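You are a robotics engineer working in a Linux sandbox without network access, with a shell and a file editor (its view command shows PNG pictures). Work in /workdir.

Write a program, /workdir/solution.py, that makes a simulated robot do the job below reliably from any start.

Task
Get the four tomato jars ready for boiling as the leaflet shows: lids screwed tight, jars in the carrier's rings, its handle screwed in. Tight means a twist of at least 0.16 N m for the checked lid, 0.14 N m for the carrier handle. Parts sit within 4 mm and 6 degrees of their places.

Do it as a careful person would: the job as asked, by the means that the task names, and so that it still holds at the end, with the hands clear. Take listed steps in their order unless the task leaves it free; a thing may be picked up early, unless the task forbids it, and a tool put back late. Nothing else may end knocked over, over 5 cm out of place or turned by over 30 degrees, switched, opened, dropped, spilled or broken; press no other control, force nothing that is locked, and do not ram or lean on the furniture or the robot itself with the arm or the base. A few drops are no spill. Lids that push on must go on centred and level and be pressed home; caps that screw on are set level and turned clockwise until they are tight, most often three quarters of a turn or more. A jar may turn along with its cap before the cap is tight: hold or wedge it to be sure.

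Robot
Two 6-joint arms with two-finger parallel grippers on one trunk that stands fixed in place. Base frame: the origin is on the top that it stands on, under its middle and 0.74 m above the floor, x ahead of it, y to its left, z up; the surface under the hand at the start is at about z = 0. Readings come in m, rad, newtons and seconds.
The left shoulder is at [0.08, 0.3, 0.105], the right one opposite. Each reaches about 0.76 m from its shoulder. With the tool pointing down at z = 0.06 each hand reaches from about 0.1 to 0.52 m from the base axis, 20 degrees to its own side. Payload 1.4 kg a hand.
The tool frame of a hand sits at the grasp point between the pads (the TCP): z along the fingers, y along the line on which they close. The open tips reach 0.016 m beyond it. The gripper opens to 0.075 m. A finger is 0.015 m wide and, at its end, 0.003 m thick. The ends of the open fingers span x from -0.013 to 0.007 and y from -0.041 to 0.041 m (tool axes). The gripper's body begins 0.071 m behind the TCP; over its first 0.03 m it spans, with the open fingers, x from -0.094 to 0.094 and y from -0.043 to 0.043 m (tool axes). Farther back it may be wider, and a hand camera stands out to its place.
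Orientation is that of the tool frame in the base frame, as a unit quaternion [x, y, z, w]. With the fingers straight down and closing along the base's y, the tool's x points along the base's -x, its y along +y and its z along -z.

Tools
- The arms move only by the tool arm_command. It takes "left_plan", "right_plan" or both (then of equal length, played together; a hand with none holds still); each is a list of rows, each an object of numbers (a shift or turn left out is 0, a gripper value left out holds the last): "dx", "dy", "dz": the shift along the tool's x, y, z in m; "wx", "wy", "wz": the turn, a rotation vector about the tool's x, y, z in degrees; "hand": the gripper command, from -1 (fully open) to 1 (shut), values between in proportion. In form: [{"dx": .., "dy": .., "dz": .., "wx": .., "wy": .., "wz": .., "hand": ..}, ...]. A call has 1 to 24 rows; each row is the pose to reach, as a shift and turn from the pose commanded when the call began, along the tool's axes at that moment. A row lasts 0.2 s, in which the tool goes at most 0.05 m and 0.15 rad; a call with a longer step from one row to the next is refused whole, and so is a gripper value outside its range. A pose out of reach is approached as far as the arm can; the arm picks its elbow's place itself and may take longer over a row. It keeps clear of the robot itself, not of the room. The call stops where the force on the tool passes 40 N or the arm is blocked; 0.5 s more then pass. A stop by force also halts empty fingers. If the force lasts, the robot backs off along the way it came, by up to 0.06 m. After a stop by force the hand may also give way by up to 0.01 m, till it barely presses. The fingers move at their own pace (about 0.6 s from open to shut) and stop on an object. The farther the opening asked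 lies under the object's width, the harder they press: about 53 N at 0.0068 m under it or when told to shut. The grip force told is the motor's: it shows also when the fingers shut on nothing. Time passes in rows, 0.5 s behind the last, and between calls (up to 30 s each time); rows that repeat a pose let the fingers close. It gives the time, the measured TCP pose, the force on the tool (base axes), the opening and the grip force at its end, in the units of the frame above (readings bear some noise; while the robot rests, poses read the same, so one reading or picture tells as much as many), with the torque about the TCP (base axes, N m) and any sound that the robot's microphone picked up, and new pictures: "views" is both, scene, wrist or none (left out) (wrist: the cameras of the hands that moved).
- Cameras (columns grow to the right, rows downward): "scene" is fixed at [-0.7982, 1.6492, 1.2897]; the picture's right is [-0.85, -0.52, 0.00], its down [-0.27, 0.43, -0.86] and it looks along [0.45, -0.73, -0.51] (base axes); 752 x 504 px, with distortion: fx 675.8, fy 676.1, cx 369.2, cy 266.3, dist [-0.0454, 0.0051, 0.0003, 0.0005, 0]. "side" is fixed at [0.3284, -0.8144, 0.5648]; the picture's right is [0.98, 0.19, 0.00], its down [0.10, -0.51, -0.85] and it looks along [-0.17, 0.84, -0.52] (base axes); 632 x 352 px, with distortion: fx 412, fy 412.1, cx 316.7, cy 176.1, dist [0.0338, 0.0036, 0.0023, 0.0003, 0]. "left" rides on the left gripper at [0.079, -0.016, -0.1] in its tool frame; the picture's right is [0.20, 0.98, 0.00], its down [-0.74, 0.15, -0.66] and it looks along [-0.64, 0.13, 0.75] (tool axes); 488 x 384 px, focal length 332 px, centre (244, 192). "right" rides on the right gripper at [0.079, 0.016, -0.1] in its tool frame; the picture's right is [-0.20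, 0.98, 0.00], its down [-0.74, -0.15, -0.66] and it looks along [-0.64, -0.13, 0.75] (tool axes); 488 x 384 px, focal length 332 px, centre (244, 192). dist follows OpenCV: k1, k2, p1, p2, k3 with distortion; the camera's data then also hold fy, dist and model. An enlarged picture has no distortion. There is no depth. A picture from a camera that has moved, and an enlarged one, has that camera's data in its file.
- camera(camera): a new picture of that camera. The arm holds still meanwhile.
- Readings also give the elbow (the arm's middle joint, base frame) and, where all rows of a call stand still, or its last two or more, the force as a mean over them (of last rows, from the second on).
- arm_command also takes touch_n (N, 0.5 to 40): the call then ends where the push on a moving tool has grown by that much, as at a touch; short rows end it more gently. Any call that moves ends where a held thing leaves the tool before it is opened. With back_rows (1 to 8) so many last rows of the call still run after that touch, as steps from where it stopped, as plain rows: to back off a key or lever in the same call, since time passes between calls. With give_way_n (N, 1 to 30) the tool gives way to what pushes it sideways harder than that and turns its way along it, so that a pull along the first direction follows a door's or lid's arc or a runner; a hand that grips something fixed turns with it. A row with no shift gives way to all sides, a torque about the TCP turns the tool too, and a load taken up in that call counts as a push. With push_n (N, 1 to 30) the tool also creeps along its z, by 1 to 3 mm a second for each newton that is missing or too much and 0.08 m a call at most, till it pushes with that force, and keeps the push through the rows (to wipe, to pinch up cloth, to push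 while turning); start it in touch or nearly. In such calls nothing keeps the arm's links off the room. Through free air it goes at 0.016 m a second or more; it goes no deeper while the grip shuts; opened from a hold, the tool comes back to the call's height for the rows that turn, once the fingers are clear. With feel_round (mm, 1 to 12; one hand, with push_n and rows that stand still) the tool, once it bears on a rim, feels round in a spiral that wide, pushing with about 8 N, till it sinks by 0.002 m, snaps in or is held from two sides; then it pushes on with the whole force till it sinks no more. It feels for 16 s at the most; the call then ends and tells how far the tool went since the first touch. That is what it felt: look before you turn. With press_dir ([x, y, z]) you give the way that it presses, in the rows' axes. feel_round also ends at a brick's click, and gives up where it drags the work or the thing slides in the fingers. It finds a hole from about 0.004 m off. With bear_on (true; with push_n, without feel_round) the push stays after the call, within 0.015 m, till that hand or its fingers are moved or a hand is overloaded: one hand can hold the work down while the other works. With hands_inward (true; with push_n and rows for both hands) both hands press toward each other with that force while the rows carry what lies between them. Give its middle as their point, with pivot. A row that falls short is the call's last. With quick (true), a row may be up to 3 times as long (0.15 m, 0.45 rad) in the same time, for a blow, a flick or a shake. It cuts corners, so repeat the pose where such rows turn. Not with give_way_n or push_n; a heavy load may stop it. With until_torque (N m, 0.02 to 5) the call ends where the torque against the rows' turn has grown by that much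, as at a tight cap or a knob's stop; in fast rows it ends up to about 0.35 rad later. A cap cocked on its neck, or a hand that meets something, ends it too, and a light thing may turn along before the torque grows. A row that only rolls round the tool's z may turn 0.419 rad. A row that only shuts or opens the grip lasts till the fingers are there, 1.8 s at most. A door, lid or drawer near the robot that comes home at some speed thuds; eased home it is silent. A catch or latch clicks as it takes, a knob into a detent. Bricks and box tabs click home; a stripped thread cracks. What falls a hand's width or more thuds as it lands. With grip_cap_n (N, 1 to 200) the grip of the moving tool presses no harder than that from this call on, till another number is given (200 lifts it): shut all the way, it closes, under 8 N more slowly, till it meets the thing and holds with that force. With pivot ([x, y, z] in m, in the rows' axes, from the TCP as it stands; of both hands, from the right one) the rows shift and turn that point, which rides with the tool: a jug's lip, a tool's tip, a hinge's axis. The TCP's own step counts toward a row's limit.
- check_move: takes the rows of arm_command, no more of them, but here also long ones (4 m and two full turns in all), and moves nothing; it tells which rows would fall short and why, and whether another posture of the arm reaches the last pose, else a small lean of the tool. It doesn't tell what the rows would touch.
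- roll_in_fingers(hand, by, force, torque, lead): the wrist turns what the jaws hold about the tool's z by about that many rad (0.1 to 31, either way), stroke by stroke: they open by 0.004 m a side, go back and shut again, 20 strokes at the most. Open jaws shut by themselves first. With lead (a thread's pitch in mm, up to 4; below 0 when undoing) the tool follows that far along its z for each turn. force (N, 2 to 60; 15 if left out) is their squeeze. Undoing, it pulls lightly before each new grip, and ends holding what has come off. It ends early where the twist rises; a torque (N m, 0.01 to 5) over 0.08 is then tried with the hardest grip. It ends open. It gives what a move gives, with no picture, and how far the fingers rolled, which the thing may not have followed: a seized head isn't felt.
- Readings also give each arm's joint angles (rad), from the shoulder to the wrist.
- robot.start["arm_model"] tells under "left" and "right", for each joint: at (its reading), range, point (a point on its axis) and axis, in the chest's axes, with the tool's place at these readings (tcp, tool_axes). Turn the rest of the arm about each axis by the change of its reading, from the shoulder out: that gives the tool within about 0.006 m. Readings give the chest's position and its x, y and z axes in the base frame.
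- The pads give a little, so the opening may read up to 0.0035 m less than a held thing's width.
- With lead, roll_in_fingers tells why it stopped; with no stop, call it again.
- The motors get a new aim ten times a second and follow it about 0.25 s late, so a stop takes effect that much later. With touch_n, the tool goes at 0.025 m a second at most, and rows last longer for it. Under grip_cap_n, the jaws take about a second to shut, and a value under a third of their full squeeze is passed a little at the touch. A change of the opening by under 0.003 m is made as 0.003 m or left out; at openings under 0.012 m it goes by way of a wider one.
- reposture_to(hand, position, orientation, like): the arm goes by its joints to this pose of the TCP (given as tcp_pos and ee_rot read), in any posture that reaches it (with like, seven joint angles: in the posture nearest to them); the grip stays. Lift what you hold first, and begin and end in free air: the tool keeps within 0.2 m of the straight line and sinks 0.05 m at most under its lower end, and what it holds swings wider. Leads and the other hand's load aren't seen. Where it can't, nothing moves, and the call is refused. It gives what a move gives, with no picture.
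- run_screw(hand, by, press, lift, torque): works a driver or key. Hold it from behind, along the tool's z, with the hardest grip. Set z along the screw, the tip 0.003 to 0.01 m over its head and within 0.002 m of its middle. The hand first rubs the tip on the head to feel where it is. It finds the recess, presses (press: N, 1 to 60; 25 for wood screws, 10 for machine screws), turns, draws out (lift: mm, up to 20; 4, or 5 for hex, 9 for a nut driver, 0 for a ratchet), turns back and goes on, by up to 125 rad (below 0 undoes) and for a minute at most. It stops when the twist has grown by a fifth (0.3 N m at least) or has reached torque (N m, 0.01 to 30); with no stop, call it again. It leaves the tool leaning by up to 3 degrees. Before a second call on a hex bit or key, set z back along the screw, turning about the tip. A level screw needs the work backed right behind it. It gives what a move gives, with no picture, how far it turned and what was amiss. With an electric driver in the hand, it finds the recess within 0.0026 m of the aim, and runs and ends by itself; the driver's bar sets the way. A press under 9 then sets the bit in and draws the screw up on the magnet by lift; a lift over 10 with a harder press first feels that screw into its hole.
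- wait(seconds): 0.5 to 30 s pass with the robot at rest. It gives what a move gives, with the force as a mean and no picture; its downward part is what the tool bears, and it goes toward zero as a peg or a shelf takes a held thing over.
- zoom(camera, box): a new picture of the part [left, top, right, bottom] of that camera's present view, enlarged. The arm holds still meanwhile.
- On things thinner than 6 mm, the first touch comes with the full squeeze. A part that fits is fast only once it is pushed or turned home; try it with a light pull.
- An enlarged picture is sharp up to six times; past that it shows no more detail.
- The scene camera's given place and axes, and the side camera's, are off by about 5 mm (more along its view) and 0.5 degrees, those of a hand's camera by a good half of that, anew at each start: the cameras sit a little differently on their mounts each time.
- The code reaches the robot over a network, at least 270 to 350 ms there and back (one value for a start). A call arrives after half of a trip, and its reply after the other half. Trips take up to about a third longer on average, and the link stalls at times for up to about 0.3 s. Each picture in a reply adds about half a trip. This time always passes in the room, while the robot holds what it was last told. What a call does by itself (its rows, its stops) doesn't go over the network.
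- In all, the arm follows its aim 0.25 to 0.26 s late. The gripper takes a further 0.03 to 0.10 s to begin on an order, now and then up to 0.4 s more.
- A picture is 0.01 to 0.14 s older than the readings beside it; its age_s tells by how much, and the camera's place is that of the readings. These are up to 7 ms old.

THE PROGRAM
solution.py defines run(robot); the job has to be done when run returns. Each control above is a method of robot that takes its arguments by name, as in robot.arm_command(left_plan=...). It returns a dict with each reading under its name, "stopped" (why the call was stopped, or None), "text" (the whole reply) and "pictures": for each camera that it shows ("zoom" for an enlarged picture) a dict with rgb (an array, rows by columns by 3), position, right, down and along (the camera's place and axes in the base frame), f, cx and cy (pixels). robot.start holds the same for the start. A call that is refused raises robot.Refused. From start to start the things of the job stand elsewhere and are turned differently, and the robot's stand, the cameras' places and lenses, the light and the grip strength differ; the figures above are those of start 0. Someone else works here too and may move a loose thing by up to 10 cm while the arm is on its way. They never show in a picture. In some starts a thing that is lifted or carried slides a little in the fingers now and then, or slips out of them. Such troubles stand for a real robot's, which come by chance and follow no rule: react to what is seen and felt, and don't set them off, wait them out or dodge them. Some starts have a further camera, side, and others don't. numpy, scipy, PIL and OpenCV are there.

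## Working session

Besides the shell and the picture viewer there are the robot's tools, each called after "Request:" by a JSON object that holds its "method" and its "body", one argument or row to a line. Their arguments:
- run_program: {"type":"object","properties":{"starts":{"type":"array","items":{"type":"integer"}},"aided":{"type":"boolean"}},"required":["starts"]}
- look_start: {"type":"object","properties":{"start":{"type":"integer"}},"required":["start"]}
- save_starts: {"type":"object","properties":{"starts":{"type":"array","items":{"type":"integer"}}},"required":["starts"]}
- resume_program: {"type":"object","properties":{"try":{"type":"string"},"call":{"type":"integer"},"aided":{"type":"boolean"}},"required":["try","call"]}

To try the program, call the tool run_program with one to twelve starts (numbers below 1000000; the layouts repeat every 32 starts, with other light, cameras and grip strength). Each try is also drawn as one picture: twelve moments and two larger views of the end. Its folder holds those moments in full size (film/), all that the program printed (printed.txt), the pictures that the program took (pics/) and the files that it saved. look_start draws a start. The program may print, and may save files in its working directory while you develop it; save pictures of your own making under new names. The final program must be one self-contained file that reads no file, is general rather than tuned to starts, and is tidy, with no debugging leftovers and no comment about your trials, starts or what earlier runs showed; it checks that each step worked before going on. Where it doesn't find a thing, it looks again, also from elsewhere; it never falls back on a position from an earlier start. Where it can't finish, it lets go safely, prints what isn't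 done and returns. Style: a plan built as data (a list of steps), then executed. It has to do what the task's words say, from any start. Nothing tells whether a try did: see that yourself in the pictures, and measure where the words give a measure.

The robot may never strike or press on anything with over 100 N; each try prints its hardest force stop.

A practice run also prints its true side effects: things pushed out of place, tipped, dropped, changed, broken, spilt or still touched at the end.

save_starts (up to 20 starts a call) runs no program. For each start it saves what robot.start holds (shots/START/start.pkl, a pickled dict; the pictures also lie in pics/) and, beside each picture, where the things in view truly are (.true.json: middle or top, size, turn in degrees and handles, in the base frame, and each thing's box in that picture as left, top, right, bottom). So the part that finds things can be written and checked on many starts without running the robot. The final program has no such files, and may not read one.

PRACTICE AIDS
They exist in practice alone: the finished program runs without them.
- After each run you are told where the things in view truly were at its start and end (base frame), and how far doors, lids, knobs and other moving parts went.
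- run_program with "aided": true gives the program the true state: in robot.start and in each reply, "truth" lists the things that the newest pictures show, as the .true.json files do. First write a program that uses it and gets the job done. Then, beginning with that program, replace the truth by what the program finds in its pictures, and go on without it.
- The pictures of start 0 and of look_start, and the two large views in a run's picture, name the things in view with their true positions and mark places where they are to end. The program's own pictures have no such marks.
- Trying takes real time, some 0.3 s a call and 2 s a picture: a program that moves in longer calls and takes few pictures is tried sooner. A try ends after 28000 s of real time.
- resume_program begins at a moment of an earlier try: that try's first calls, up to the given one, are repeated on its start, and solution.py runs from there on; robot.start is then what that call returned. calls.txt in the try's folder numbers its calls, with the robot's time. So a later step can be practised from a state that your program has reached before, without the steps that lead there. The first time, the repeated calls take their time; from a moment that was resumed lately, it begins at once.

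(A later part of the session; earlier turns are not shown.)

Request:
{"method": "run_program", "body": {
  "starts": [160000,160005,160009,160010,160012,160014,160017,160018,160019,160020,160021,160031]
}}

```text
start 160000: the program ran to its end; ended at 1906 s after 930 calls; force stops 0; side effects: none; picture: runs/058_start160000/film.png
truly, at the start (base frame, m): jar carrier middle [0.359, -0.011, 0.016], turned 177.0 degrees; tomato jar middle [0.298, 0.337, 0.051], turned -133.0 degrees; tomato jar middle [0.238, 0.196, 0.051], turned 99.0 degrees; tomato jar middle [0.414, 0.372, 0.051], turned 43.0 degrees; tomato jar middle [0.446, 0.115, 0.027], turned 2.0 degrees; checked lid middle [0.252, -0.179, 0.016], turned -90.0 degrees; checked lid middle [0.15, -0.223, 0.006], turned 98.0 degrees; checked lid middle [0.382, -0.17, 0.016], turned -123.0 degrees; checked lid middle [0.305, -0.278, 0.016], turned 177.0 degrees; carrier handle middle [0.459, -0.258, 0.02], turned -143.0 degrees; jar board middle [0.331, 0.28, 0.005], turned -86.0 degrees; lid board middle [0.337, -0.229, 0.011], turned -90.0 degrees; trivet base middle [0.575, 0.367, 0.011], turned -90.0 degrees; preserves leaflet middle [0.595, 0.027, 0.133], turned -90.0 degrees
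truly, at the end (base frame, m): jar carrier middle [0.36, -0.011, 0.016], turned 177.0 degrees; tomato jar middle [0.317, -0.047, 0.05], turned -96.0 degrees; tomato jar middle [0.403, 0.026, 0.05], turned 57.0 degrees; tomato jar middle [0.32, 0.03, 0.05], turned 29.0 degrees; tomato jar middle [0.399, -0.055, 0.05], turned 113.0 degrees; checked lid middle [0.403, 0.026, 0.087], turned 19.0 degrees; checked lid middle [0.32, 0.03, 0.087], turned -13.0 degrees; checked lid middle [0.399, -0.055, 0.087], turned -59.0 degrees; checked lid middle [0.317, -0.047, 0.087], turned 48.0 degrees; carrier handle middle [0.36, -0.011, 0.078], turned 172.0 degrees; jar board middle [0.331, 0.28, 0.005], turned -86.0 degrees; lid board middle [0.337, -0.229, 0.011], turned -90.0 degrees
All done.

start 160005: the program ran to its end; ended at 1877 s after 929 calls; force stops 0; side effects: none; picture: runs/058_start160005/film.png
truly, at the start (base frame, m): jar carrier middle [0.35, 0.117, 0.016], turned -69.0 degrees; tomato jar middle [0.215, 0.48, 0.051], turned 96.0 degrees; tomato jar middle [0.236, 0.305, 0.051], turned -85.0 degrees; tomato jar middle [0.343, 0.442, 0.051], turned 93.0 degrees; tomato jar middle [0.345, 0.362, 0.051], turned 75.0 degrees; checked lid middle [0.244, -0.075, 0.016], turned -92.0 degrees; checked lid middle [0.272, -0.216, 0.016], turned -100.0 degrees; checked lid middle [0.362, -0.089, 0.016], turned 59.0 degrees; checked lid middle [0.433, -0.228, 0.014], turned -59.0 degrees; carrier handle middle [0.449, -0.125, 0.02], turned -40.0 degrees; jar board middle [0.337, 0.39, 0.005], turned -86.0 degrees; lid board middle [0.327, -0.128, 0.011], turned -92.0 degrees; preserves leaflet middle [0.595, 0.127, 0.133], turned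 -90.0 degrees; trivet base middle [0.575, 0.467, 0.011], turned -90.0 degrees
truly, at the end (base frame, m): jar carrier middle [0.353, 0.113, 0.016], turned -68.0 degrees; tomato jar middle [0.303, 0.135, 0.05], turned -87.0 degrees; tomato jar middle [0.405, 0.09, 0.05], turned -41.0 degrees; tomato jar middle [0.377, 0.164, 0.05], turned -129.0 degrees; tomato jar middle [0.331, 0.06, 0.05], turned -11.0 degrees; checked lid middle [0.331, 0.06, 0.087], turned -156.0 degrees; checked lid middle [0.377, 0.164, 0.087], turned 9.0 degrees; checked lid middle [0.405, 0.09, 0.087], turned 139.0 degrees; checked lid middle [0.303, 0.135, 0.087], turned -150.0 degrees; carrier handle middle [0.353, 0.113, 0.078], turned 56.0 degrees; jar board middle [0.337, 0.39, 0.005], turned -86.0 degrees; lid board middle [0.327, -0.128, 0.011], turned -92.0 degrees
Trying to set lid 4 on its jar: the lid is no longer where it was.
All done.

start 160009: the program ran to its end; ended at 1887 s after 868 calls; force stops 0; side effects: none; picture: runs/058_start160009/film.png
truly, at the start (base frame, m): jar carrier middle [0.319, 0.065, 0.016], turned 178.0 degrees; tomato jar middle [0.262, 0.296, 0.051], turned -149.0 degrees; tomato jar middle [0.174, 0.245, 0.051], turned -51.0 degrees; tomato jar middle [0.355, 0.476, 0.027], turned -175.0 degrees; tomato jar middle [0.378, 0.221, 0.051], turned -144.0 degrees; checked lid middle [0.173, -0.099, 0.016], turned 42.0 degrees; checked lid middle [0.068, -0.149, 0.006], turned 87.0 degrees; checked lid middle [0.27, -0.122, 0.016], turned 68.0 degrees; checked lid middle [0.254, -0.278, 0.016], turned -129.0 degrees; carrier handle middle [0.421, -0.263, 0.019], turned 1.0 degrees; jar board middle [0.26, 0.3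, 0.005], turned -85.0 degrees; lid board middle [0.293, -0.183, 0.011], turned -95.0 degrees; trivet base middle [0.525, 0.417, 0.011], turned -90.0 degrees; preserves leaflet middle [0.552, 0.068, 0.133], turned -90.0 degrees; pressure plate middle [0.275, -0.301, -0.244], turned -90.0 degrees; iron hoop middle [0.225, -0.158, -0.246], turned -90.0 degrees
truly, at the end (base frame, m): jar carrier middle [0.32, 0.064, 0.016], turned 178.0 degrees; tomato jar middle [0.28, 0.025, 0.05], turned 25.0 degrees; tomato jar middle [0.363, 0.104, 0.05], turned -33.0 degrees; tomato jar middle [0.283, 0.107, 0.05], turned -111.0 degrees; tomato jar middle [0.36, 0.021, 0.05], turned 159.0 degrees; checked lid middle [0.363, 0.104, 0.087], turned 90.0 degrees; checked lid middle [0.28, 0.025, 0.087], turned -91.0 degrees; checked lid middle [0.36, 0.021, 0.087], turned 146.0 degrees; checked lid middle [0.283, 0.107, 0.087], turned -154.0 degrees; carrier handle middle [0.32, 0.064, 0.078], turned -164.0 degrees; jar board middle [0.26, 0.3, 0.005], turned -85.0 degrees; lid board middle [0.293, -0.183, 0.011], turned -95.0 degrees; trivet base middle [0.525, 0.417, 0.011], turned -90.0 degrees
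All done.

start 160010: the program ran to its end; ended at 2057 s after 995 calls; force stops 0; side effects: none; picture: runs/058_start160010/film.png
truly, at the start (base frame, m): jar carrier middle [0.372, 0.013, 0.016], turned 13.0 degrees; tomato jar middle [0.308, 0.333, 0.051], turned -65.0 degrees; tomato jar middle [0.211, 0.237, 0.051], turned -174.0 degrees; tomato jar middle [0.412, 0.419, 0.027], turned -179.0 degrees; tomato jar middle [0.36, 0.203, 0.051], turned -92.0 degrees; checked lid middle [0.205, -0.115, 0.012], turned -94.0 degrees; checked lid middle [0.222, -0.327, 0.013], turned 59.0 degrees; checked lid middle [0.43, -0.166, 0.016], turned 150.0 degrees; checked lid middle [0.327, -0.231, 0.016], turned 143.0 degrees; carrier handle middle [0.438, -0.27, 0.02], turned -100.0 degrees; jar board middle [0.301, 0.255, 0.005], turned -92.0 degrees; lid board middle [0.335, -0.223, 0.011], turned -90.0 degrees; trivet base middle [0.575, 0.367, 0.011], turned -90.0 degrees; preserves leaflet middle [0.599, 0.025, 0.133], turned -90.0 degrees; stave board middle [0.215, 0.317, -0.252], turned -90.0 degrees; hoop board middle [0.215, -0.263, -0.26], turned -90.0 degrees
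truly, at the end (base frame, m): jar carrier middle [0.372, 0.013, 0.016], turned 12.0 degrees; tomato jar middle [0.405, 0.062, 0.05], turned 32.0 degrees; tomato jar middle [0.34, -0.033, 0.05], turned 146.0 degrees; tomato jar middle [0.326, 0.043, 0.05], turned -115.0 degrees; tomato jar middle [0.421, -0.018, 0.05], turned -145.0 degrees; checked lid middle [0.34, -0.033, 0.087], turned -118.0 degrees; checked lid middle [0.405, 0.062, 0.087], turned -91.0 degrees; checked lid middle [0.421, -0.018, 0.087], turned -126.0 degrees; checked lid middle [0.326, 0.043, 0.087], turned -110.0 degrees; carrier handle middle [0.372, 0.013, 0.078], turned -175.0 degrees; jar board middle [0.301, 0.255, 0.005], turned -92.0 degrees; lid board middle [0.335, -0.223, 0.011], turned -90.0 degrees
All done.

start 160012: the program ran to its end; ended at 1893 s after 909 calls; force stops 0; side effects: none; picture: runs/058_start160012/film.png
truly, at the start (base frame, m): jar carrier middle [0.35, 0.136, 0.016], turned 7.0 degrees; tomato jar middle [0.302, 0.547, 0.027], turned 175.0 degrees; tomato jar middle [0.259, 0.307, 0.051], turned -163.0 degrees; tomato jar middle [0.419, 0.454, 0.051], turned 34.0 degrees; tomato jar middle [0.413, 0.297, 0.051], turned -76.0 degrees; checked lid middle [0.25, -0.073, 0.016], turned -90.0 degrees; checked lid middle [0.108, -0.128, 0.006], turned 15.0 degrees; checked lid middle [0.344, -0.058, 0.016], turned 62.0 degrees; checked lid middle [0.364, -0.225, 0.016], turned -79.0 degrees; carrier handle middle [0.448, -0.159, 0.02], turned -20.0 degrees; jar board middle [0.335, 0.377, 0.005], turned -90.0 degrees; lid board middle [0.335, -0.123, 0.011], turned -90.0 degrees; preserves leaflet middle [0.593, 0.132, 0.133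], turned -90.0 degrees; trivet base middle [0.575, 0.467, 0.011], turned -90.0 degrees
truly, at the end (base frame, m): jar carrier middle [0.351, 0.134, 0.016], turned 7.0 degrees; tomato jar middle [0.306, 0.171, 0.05], turned -41.0 degrees; tomato jar middle [0.388, 0.18, 0.05], turned -83.0 degrees; tomato jar middle [0.317, 0.087, 0.05], turned -51.0 degrees; tomato jar middle [0.397, 0.1, 0.05], turned -139.0 degrees; checked lid middle [0.388, 0.18, 0.087], turned -167.0 degrees; checked lid middle [0.317, 0.087, 0.087], turned -100.0 degrees; checked lid middle [0.397, 0.1, 0.087], turned -164.0 degrees; checked lid middle [0.306, 0.171, 0.087], turned -27.0 degrees; carrier handle middle [0.351, 0.134, 0.078], turned -90.0 degrees; jar board middle [0.335, 0.377, 0.005], turned -90.0 degrees; lid board middle [0.335, -0.123, 0.011], turned -90.0 degrees
All done.

start 160014: the program ran to its end; ended at 2595 s after 1308 calls; force stops 0; side effects: none; picture: runs/058_start160014/film.png
truly, at the start (base frame, m): jar carrier middle [0.335, 0.026, 0.016], turned -90.0 degrees; tomato jar middle [0.255, 0.371, 0.051], turned 6.0 degrees; tomato jar middle [0.26, 0.255, 0.051], turned 37.0 degrees; tomato jar middle [0.388, 0.234, 0.051], turned 113.0 degrees; tomato jar middle [0.252, 0.137, 0.028], turned 152.0 degrees; checked lid middle [0.454, -0.325, 0.014], turned 104.0 degrees; checked lid middle [0.264, -0.225, 0.016], turned 173.0 degrees; checked lid middle [0.418, -0.127, 0.016], turned 25.0 degrees; checked lid middle [0.354, -0.221, 0.016], turned 130.0 degrees; carrier handle middle [0.374, -0.325, 0.02], turned -76.0 degrees; jar board middle [0.327, 0.281, 0.005], turned -90.0 degrees; lid board middle [0.348,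 -0.224, 0.011], turned -88.0 degrees; trivet base middle [0.575, 0.367, 0.011], turned -90.0 degrees; preserves leaflet middle [0.595, 0.027, 0.133], turned -90.0 degrees; pressure plate middle [0.325, -0.351, -0.244], turned -90.0 degrees; iron hoop middle [0.275, -0.208, -0.246], turned -90.0 degrees
truly, at the end (base frame, m): jar carrier middle [0.338, 0.025, 0.016], turned -89.0 degrees; tomato jar middle [0.299, 0.064, 0.05], turned -142.0 degrees; tomato jar middle [0.379, 0.067, 0.05], turned 92.0 degrees; tomato jar middle [0.299, -0.018, 0.05], turned -170.0 degrees; tomato jar middle [0.38, -0.014, 0.05], turned 27.0 degrees; checked lid middle [0.299, 0.064, 0.087], turned -67.0 degrees; checked lid middle [0.379, 0.067, 0.087], turned -125.0 degrees; checked lid middle [0.38, -0.014, 0.087], turned -131.0 degrees; checked lid middle [0.299, -0.018, 0.087], turned 117.0 degrees; carrier handle middle [0.338, 0.025, 0.078], turned -140.0 degrees; jar board middle [0.327, 0.281, 0.005], turned -90.0 degrees; lid board middle [0.348, -0.224, 0.011], turned -88.0 degrees
Trying to stand jar 4 in its ring: did not find a loose jar.
Trying to set lid 1 on its jar: the right arm has no room for the lid.
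All done.

start 160017: the program ran to its end; ended at 1748 s after 825 calls; force stops 0; side effects: none; picture: runs/058_start160017/film.png
truly, at the start (base frame, m): jar carrier middle [0.293, -0.087, 0.016], turned 171.0 degrees; tomato jar middle [0.232, 0.234, 0.051], turned 7.0 degrees; tomato jar middle [0.225, 0.1, 0.051], turned 136.0 degrees; tomato jar middle [0.376, 0.214, 0.051], turned 56.0 degrees; tomato jar middle [0.336, 0.088, 0.051], turned 16.0 degrees; checked lid middle [0.245, -0.269, 0.016], turned 92.0 degrees; checked lid middle [0.214, -0.374, 0.016], turned -109.0 degrees; checked lid middle [0.418, -0.289, 0.016], turned 96.0 degrees; checked lid middle [0.448, -0.431, 0.016], turned -91.0 degrees; carrier handle middle [0.383, -0.402, 0.024], turned 11.0 degrees; lid board middle [0.335, -0.342, 0.011], turned -98.0 degrees; jar board middle [0.339, 0.187, 0.005], turned -93.0 degrees; trivet base middle [0.575, 0.267, 0.011], turned -90.0 degrees; preserves leaflet middle [0.601, -0.072, 0.133], turned -90.0 degrees; oak stave middle [0.34, 0.315, -0.212], turned -90.0 degrees; oak stave middle [0.34, 0.25, -0.212], turned -90.0 degrees
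truly, at the end (base frame, m): jar carrier middle [0.294, -0.087, 0.016], turned 170.0 degrees; tomato jar middle [0.262, -0.042, 0.05], turned -107.0 degrees; tomato jar middle [0.246, -0.121, 0.05], turned 33.0 degrees; tomato jar middle [0.342, -0.054, 0.05], turned -149.0 degrees; tomato jar middle [0.327, -0.134, 0.05], turned -34.0 degrees; checked lid middle [0.327, -0.134, 0.087], turned 125.0 degrees; checked lid middle [0.342, -0.054, 0.087], turned -36.0 degrees; checked lid middle [0.246, -0.121, 0.087], turned -156.0 degrees; checked lid middle [0.262, -0.042, 0.087], turned -130.0 degrees; carrier handle middle [0.294, -0.087, 0.078], turned -169.0 degrees; lid board middle [0.335, -0.342, 0.011], turned -98.0 degrees; jar board middle [0.339, 0.187, 0.005], turned -93.0 degrees
All done.

start 160018: the program ran to its end; ended at 1867 s after 907 calls; force stops 0; side effects: none; picture: runs/058_start160018/film.png
truly, at the start (base frame, m): jar carrier middle [0.282, 0.135, 0.016], turned -168.0 degrees; tomato jar middle [0.224, 0.417, 0.051], turned -19.0 degrees; tomato jar middle [0.249, 0.314, 0.051], turned 152.0 degrees; tomato jar middle [0.42, 0.446, 0.051], turned 8.0 degrees; tomato jar middle [0.425, 0.322, 0.051], turned -114.0 degrees; checked lid middle [0.247, -0.092, 0.016], turned -90.0 degrees; checked lid middle [0.189, -0.183, 0.013], turned -25.0 degrees; checked lid middle [0.337, -0.092, 0.016], turned -50.0 degrees; checked lid middle [0.472, -0.145, 0.013], turned -96.0 degrees; carrier handle middle [0.439, -0.227, 0.019], turned -6.0 degrees; jar board middle [0.323, 0.4, 0.005], turned -78.0 degrees; lid board middle [0.332, -0.142, 0.011], turned -90.0 degrees; preserves leaflet middle [0.595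, 0.127, 0.133], turned -90.0 degrees; trivet base middle [0.575, 0.467, 0.011], turned -90.0 degrees
truly, at the end (base frame, m): jar carrier middle [0.284, 0.133, 0.016], turned -169.0 degrees; tomato jar middle [0.315, 0.181, 0.05], turned -2.0 degrees; tomato jar middle [0.332, 0.102, 0.05], turned -30.0 degrees; tomato jar middle [0.235, 0.165, 0.05], turned -78.0 degrees; tomato jar middle [0.252, 0.084, 0.05], turned -50.0 degrees; checked lid middle [0.332, 0.102, 0.087], turned -33.0 degrees; checked lid middle [0.315, 0.181, 0.087], turned 36.0 degrees; checked lid middle [0.252, 0.084, 0.087], turned -166.0 degrees; checked lid middle [0.235, 0.165, 0.087], turned 125.0 degrees; carrier handle middle [0.284, 0.133, 0.078], turned -123.0 degrees; jar board middle [0.323, 0.4, 0.005], turned -78.0 degrees; lid board middle [0.332, -0.142, 0.011], turned -90.0 degrees
Trying to set lid 2 on its jar: the lid is no longer where it was.
All done.

start 160019: the program ran to its end; ended at 1924 s after 908 calls; force stops 0; side effects: none; picture: runs/058_start160019/film.png
truly, at the start (base frame, m): jar carrier middle [0.252, -0.091, 0.016], turned -21.0 degrees; tomato jar middle [0.218, 0.207, 0.051], turned 69.0 degrees; tomato jar middle [0.344, 0.127, 0.051], turned -64.0 degrees; tomato jar middle [0.38, 0.244, 0.051], turned 85.0 degrees; tomato jar middle [0.437, 0.08, 0.051], turned 8.0 degrees; checked lid middle [0.206, -0.278, 0.016], turned -114.0 degrees; checked lid middle [0.137, -0.409, 0.006], turned -30.0 degrees; checked lid middle [0.299, -0.417, 0.016], turned -79.0 degrees; checked lid middle [0.426, -0.399, 0.016], turned -28.0 degrees; carrier handle middle [0.31, -0.3, 0.024], turned -161.0 degrees; lid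 board middle [0.335, -0.323, 0.011], turned -90.0 degrees; jar board middle [0.329, 0.164, 0.005], turned -84.0 degrees; trivet base middle [0.575, 0.267, 0.011], turned -90.0 degrees; preserves leaflet middle [0.585, -0.066, 0.133], turned -89.0 degrees; stave board middle [0.215, 0.217, -0.252], turned -90.0 degrees
truly, at the end (base frame, m): jar carrier middle [0.255, -0.089, 0.016], turned -20.0 degrees; tomato jar middle [0.204, -0.112, 0.05], turned 33.0 degrees; tomato jar middle [0.28, -0.142, 0.05], turned 139.0 degrees; tomato jar middle [0.231, -0.036, 0.05], turned 9.0 degrees; tomato jar middle [0.308, -0.065, 0.05], turned 173.0 degrees; checked lid middle [0.231, -0.036, 0.087], turned -167.0 degrees; checked lid middle [0.308, -0.065, 0.087], turned -173.0 degrees; checked lid middle [0.28, -0.142, 0.087], turned 63.0 degrees; checked lid middle [0.204, -0.112, 0.087], turned 116.0 degrees; carrier handle middle [0.255, -0.089, 0.078], turned 177.0 degrees; lid board middle [0.335, -0.323, 0.011], turned -90.0 degrees; jar board middle [0.329, 0.164, 0.005], turned -84.0 degrees
All done.

start 160020: the program ran to its end; ended at 2473 s after 1107 calls; force stops 0; side effects: none; picture: runs/058_start160020/film.png
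truly, at the start (base frame, m): jar carrier middle [0.237, -0.098, 0.016], turned -84.0 degrees; tomato jar middle [0.226, 0.243, 0.051], turned 41.0 degrees; tomato jar middle [0.149, 0.028, 0.027], turned 132.0 degrees; tomato jar middle [0.339, 0.339, 0.027], turned 0.0 degrees; tomato jar middle [0.335, 0.201, 0.051], turned 174.0 degrees; checked lid middle [0.202, -0.274, 0.014], turned -20.0 degrees; checked lid middle [0.284, -0.424, 0.016], turned -8.0 degrees; checked lid middle [0.33, -0.287, 0.016], turned 61.0 degrees; checked lid middle [0.432, -0.408, 0.016], turned -77.0 degrees; carrier handle middle [0.423, -0.255, 0.019], turned 159.0 degrees; lid board middle [0.34, -0.329, 0.011], turned -89.0 degrees; jar board middle [0.335, 0.177, 0.005], turned -90.0 degrees; trivet base middle [0.575, 0.267, 0.011], turned -90.0 degrees; preserves leaflet middle [0.591, -0.095, 0.133], turned -92.0 degrees; oak stave middle [0.34, 0.315, -0.212], turned -90.0 degrees; oak stave middle [0.275, 0.315, -0.212], turned -90.0 degrees
truly, at the end (base frame, m): jar carrier middle [0.239, -0.095, 0.016], turned -85.0 degrees; tomato jar middle [0.204, -0.139, 0.05], turned -17.0 degrees; tomato jar middle [0.275, -0.052, 0.05], turned -2.0 degrees; tomato jar middle [0.193, -0.059, 0.05], turned -3.0 degrees; tomato jar middle [0.284, -0.131, 0.05], turned -9.0 degrees; checked lid middle [0.284, -0.131, 0.087], turned -15.0 degrees; checked lid middle [0.275, -0.052, 0.087], turned -72.0 degrees; checked lid middle [0.204, -0.139, 0.087], turned 77.0 degrees; checked lid middle [0.193, -0.059, 0.087], turned -96.0 degrees; carrier handle middle [0.239, -0.095, 0.078], turned -122.0 degrees; lid board middle [0.34, -0.329, 0.011], turned -89.0 degrees; jar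 board middle [0.335, 0.177, 0.005], turned -90.0 degrees
Trying to stand jar 1 in its ring: the jar slipped out of the fingers.
All done.

start 160021: the program ran to its end; ended at 1878 s after 889 calls; force stops 0; side effects: none; picture: runs/058_start160021/film.png
truly, at the start (base frame, m): jar carrier middle [0.319, 0.051, 0.016], turned -93.0 degrees; tomato jar middle [0.209, 0.285, 0.051], turned -50.0 degrees; tomato jar middle [0.126, 0.139, 0.028], turned -107.0 degrees; tomato jar middle [0.434, 0.307, 0.051], turned 91.0 degrees; tomato jar middle [0.359, 0.25, 0.051], turned 79.0 degrees; checked lid middle [0.335, -0.223, 0.016], turned -172.0 degrees; checked lid middle [0.206, -0.325, 0.013], turned 110.0 degrees; checked lid middle [0.302, -0.135, 0.016], turned 80.0 degrees; checked lid middle [0.457, -0.285, 0.013], turned -152.0 degrees; carrier handle middle [0.377, -0.119, 0.019], turned 145.0 degrees; jar board middle [0.334, 0.277, 0.005], turned -88.0 degrees; lid board middle [0.317, -0.22, 0.011], turned -90.0 degrees; trivet base middle [0.575, 0.367, 0.011], turned -90.0 degrees; preserves leaflet middle [0.594, 0.039, 0.133], turned -90.0 degrees; stave board middle [0.215, 0.317, -0.252], turned -90.0 degrees; hoop board middle [0.215, -0.263, -0.26], turned -90.0 degrees
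truly, at the end (base frame, m): jar carrier middle [0.318, 0.05, 0.016], turned -94.0 degrees; tomato jar middle [0.36, 0.088, 0.05], turned -13.0 degrees; tomato jar middle [0.279, 0.092, 0.05], turned 21.0 degrees; tomato jar middle [0.278, 0.013, 0.05], turned 52.0 degrees; tomato jar middle [0.357, 0.006, 0.05], turned -37.0 degrees; checked lid middle [0.36, 0.088, 0.087], turned -8.0 degrees; checked lid middle [0.279, 0.092, 0.087], turned 39.0 degrees; checked lid middle [0.357, 0.006, 0.087], turned 152.0 degrees; checked lid middle [0.278, 0.013, 0.087], turned -102.0 degrees; carrier handle middle [0.318, 0.05, 0.078], turned -174.0 degrees; jar board middle [0.334, 0.277, 0.005], turned -88.0 degrees; lid board middle [0.317, -0.22, 0.011], turned -90.0 degrees
All done.

start 160031: the program ran to its end; ended at 2152 s after 982 calls; force stops 0; side effects: none; picture: runs/058_start160031/film.png
truly, at the start (base frame, m): jar carrier middle [0.375, 0.021, 0.016], turned 93.0 degrees; tomato jar middle [0.302, 0.328, 0.051], turned -156.0 degrees; tomato jar middle [0.282, 0.11, 0.027], turned 158.0 degrees; tomato jar middle [0.43, 0.351, 0.051], turned 10.0 degrees; tomato jar middle [0.386, 0.19, 0.051], turned 2.0 degrees; checked lid middle [0.235, -0.126, 0.016], turned -10.0 degrees; checked lid middle [0.232, -0.279, 0.016], turned 55.0 degrees; checked lid middle [0.443, -0.126, 0.015], turned -56.0 degrees; checked lid middle [0.388, -0.287, 0.016], turned -107.0 degrees; carrier handle middle [0.342, -0.178, 0.024], turned 92.0 degrees; jar board middle [0.342, 0.284, 0.005], turned -88.0 degrees; lid board middle [0.335, -0.223, 0.011], turned -90.0 degrees; trivet base middle [0.575, 0.367, 0.011], turned -90.0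 degrees; preserves leaflet middle [0.595, 0.027, 0.133], turned -90.0 degrees
truly, at the end (base frame, m): jar carrier middle [0.379, 0.02, 0.016], turned 93.0 degrees; tomato jar middle [0.339, -0.021, 0.05], turned 49.0 degrees; tomato jar middle [0.42, -0.019, 0.05], turned 117.0 degrees; tomato jar middle [0.336, 0.058, 0.05], turned 90.0 degrees; tomato jar middle [0.416, 0.062, 0.05], turned 41.0 degrees; checked lid middle [0.42, -0.019, 0.087], turned 71.0 degrees; checked lid middle [0.336, 0.058, 0.087], turned -158.0 degrees; checked lid middle [0.416, 0.062, 0.087], turned 4.0 degrees; checked lid middle [0.339, -0.021, 0.087], turned -20.0 degrees; carrier handle middle [0.379, 0.02, 0.078], turned -153.0 degrees; jar board middle [0.342, 0.284, 0.005], turned -88.0 degrees; lid board middle [0.335, -0.223, 0.011], turned -90.0 degrees
Trying to stand jar 1 in its ring: the jar slipped out of the fingers.
All done.
```

```bash
cd /workdir; cmp solution.py dev/final_058.txt && echo same; ls runs | grep ^058; for d in runs/058_*; do echo $d; cat $d/printed.txt; done
```

```text
same
058_start160000
058_start160005
058_start160009
058_start160010
058_start160012
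058_start160014
058_start160017
058_start160018
058_start160019
058_start160020
058_start160021
058_start160031
runs/058_start160000
All done.
runs/058_start160005
Trying to set lid 4 on its jar: the lid is no longer where it was.
All done.
runs/058_start160009
All done.
runs/058_start160010
All done.
runs/058_start160012
All done.
runs/058_start160014
Trying to stand jar 4 in its ring: did not find a loose jar.
Trying to set lid 1 on its jar: the right arm has no room for the lid.
All done.
runs/058_start160017
All done.
runs/058_start160018
Trying to set lid 2 on its jar: the lid is no longer where it was.
All done.
runs/058_start160019
All done.
runs/058_start160020
Trying to stand jar 1 in its ring: the jar slipped out of the fingers.
All done.
runs/058_start160021
All done.
runs/058_start160031
Trying to stand jar 1 in its ring: the jar slipped out of the fingers.
All done.
```

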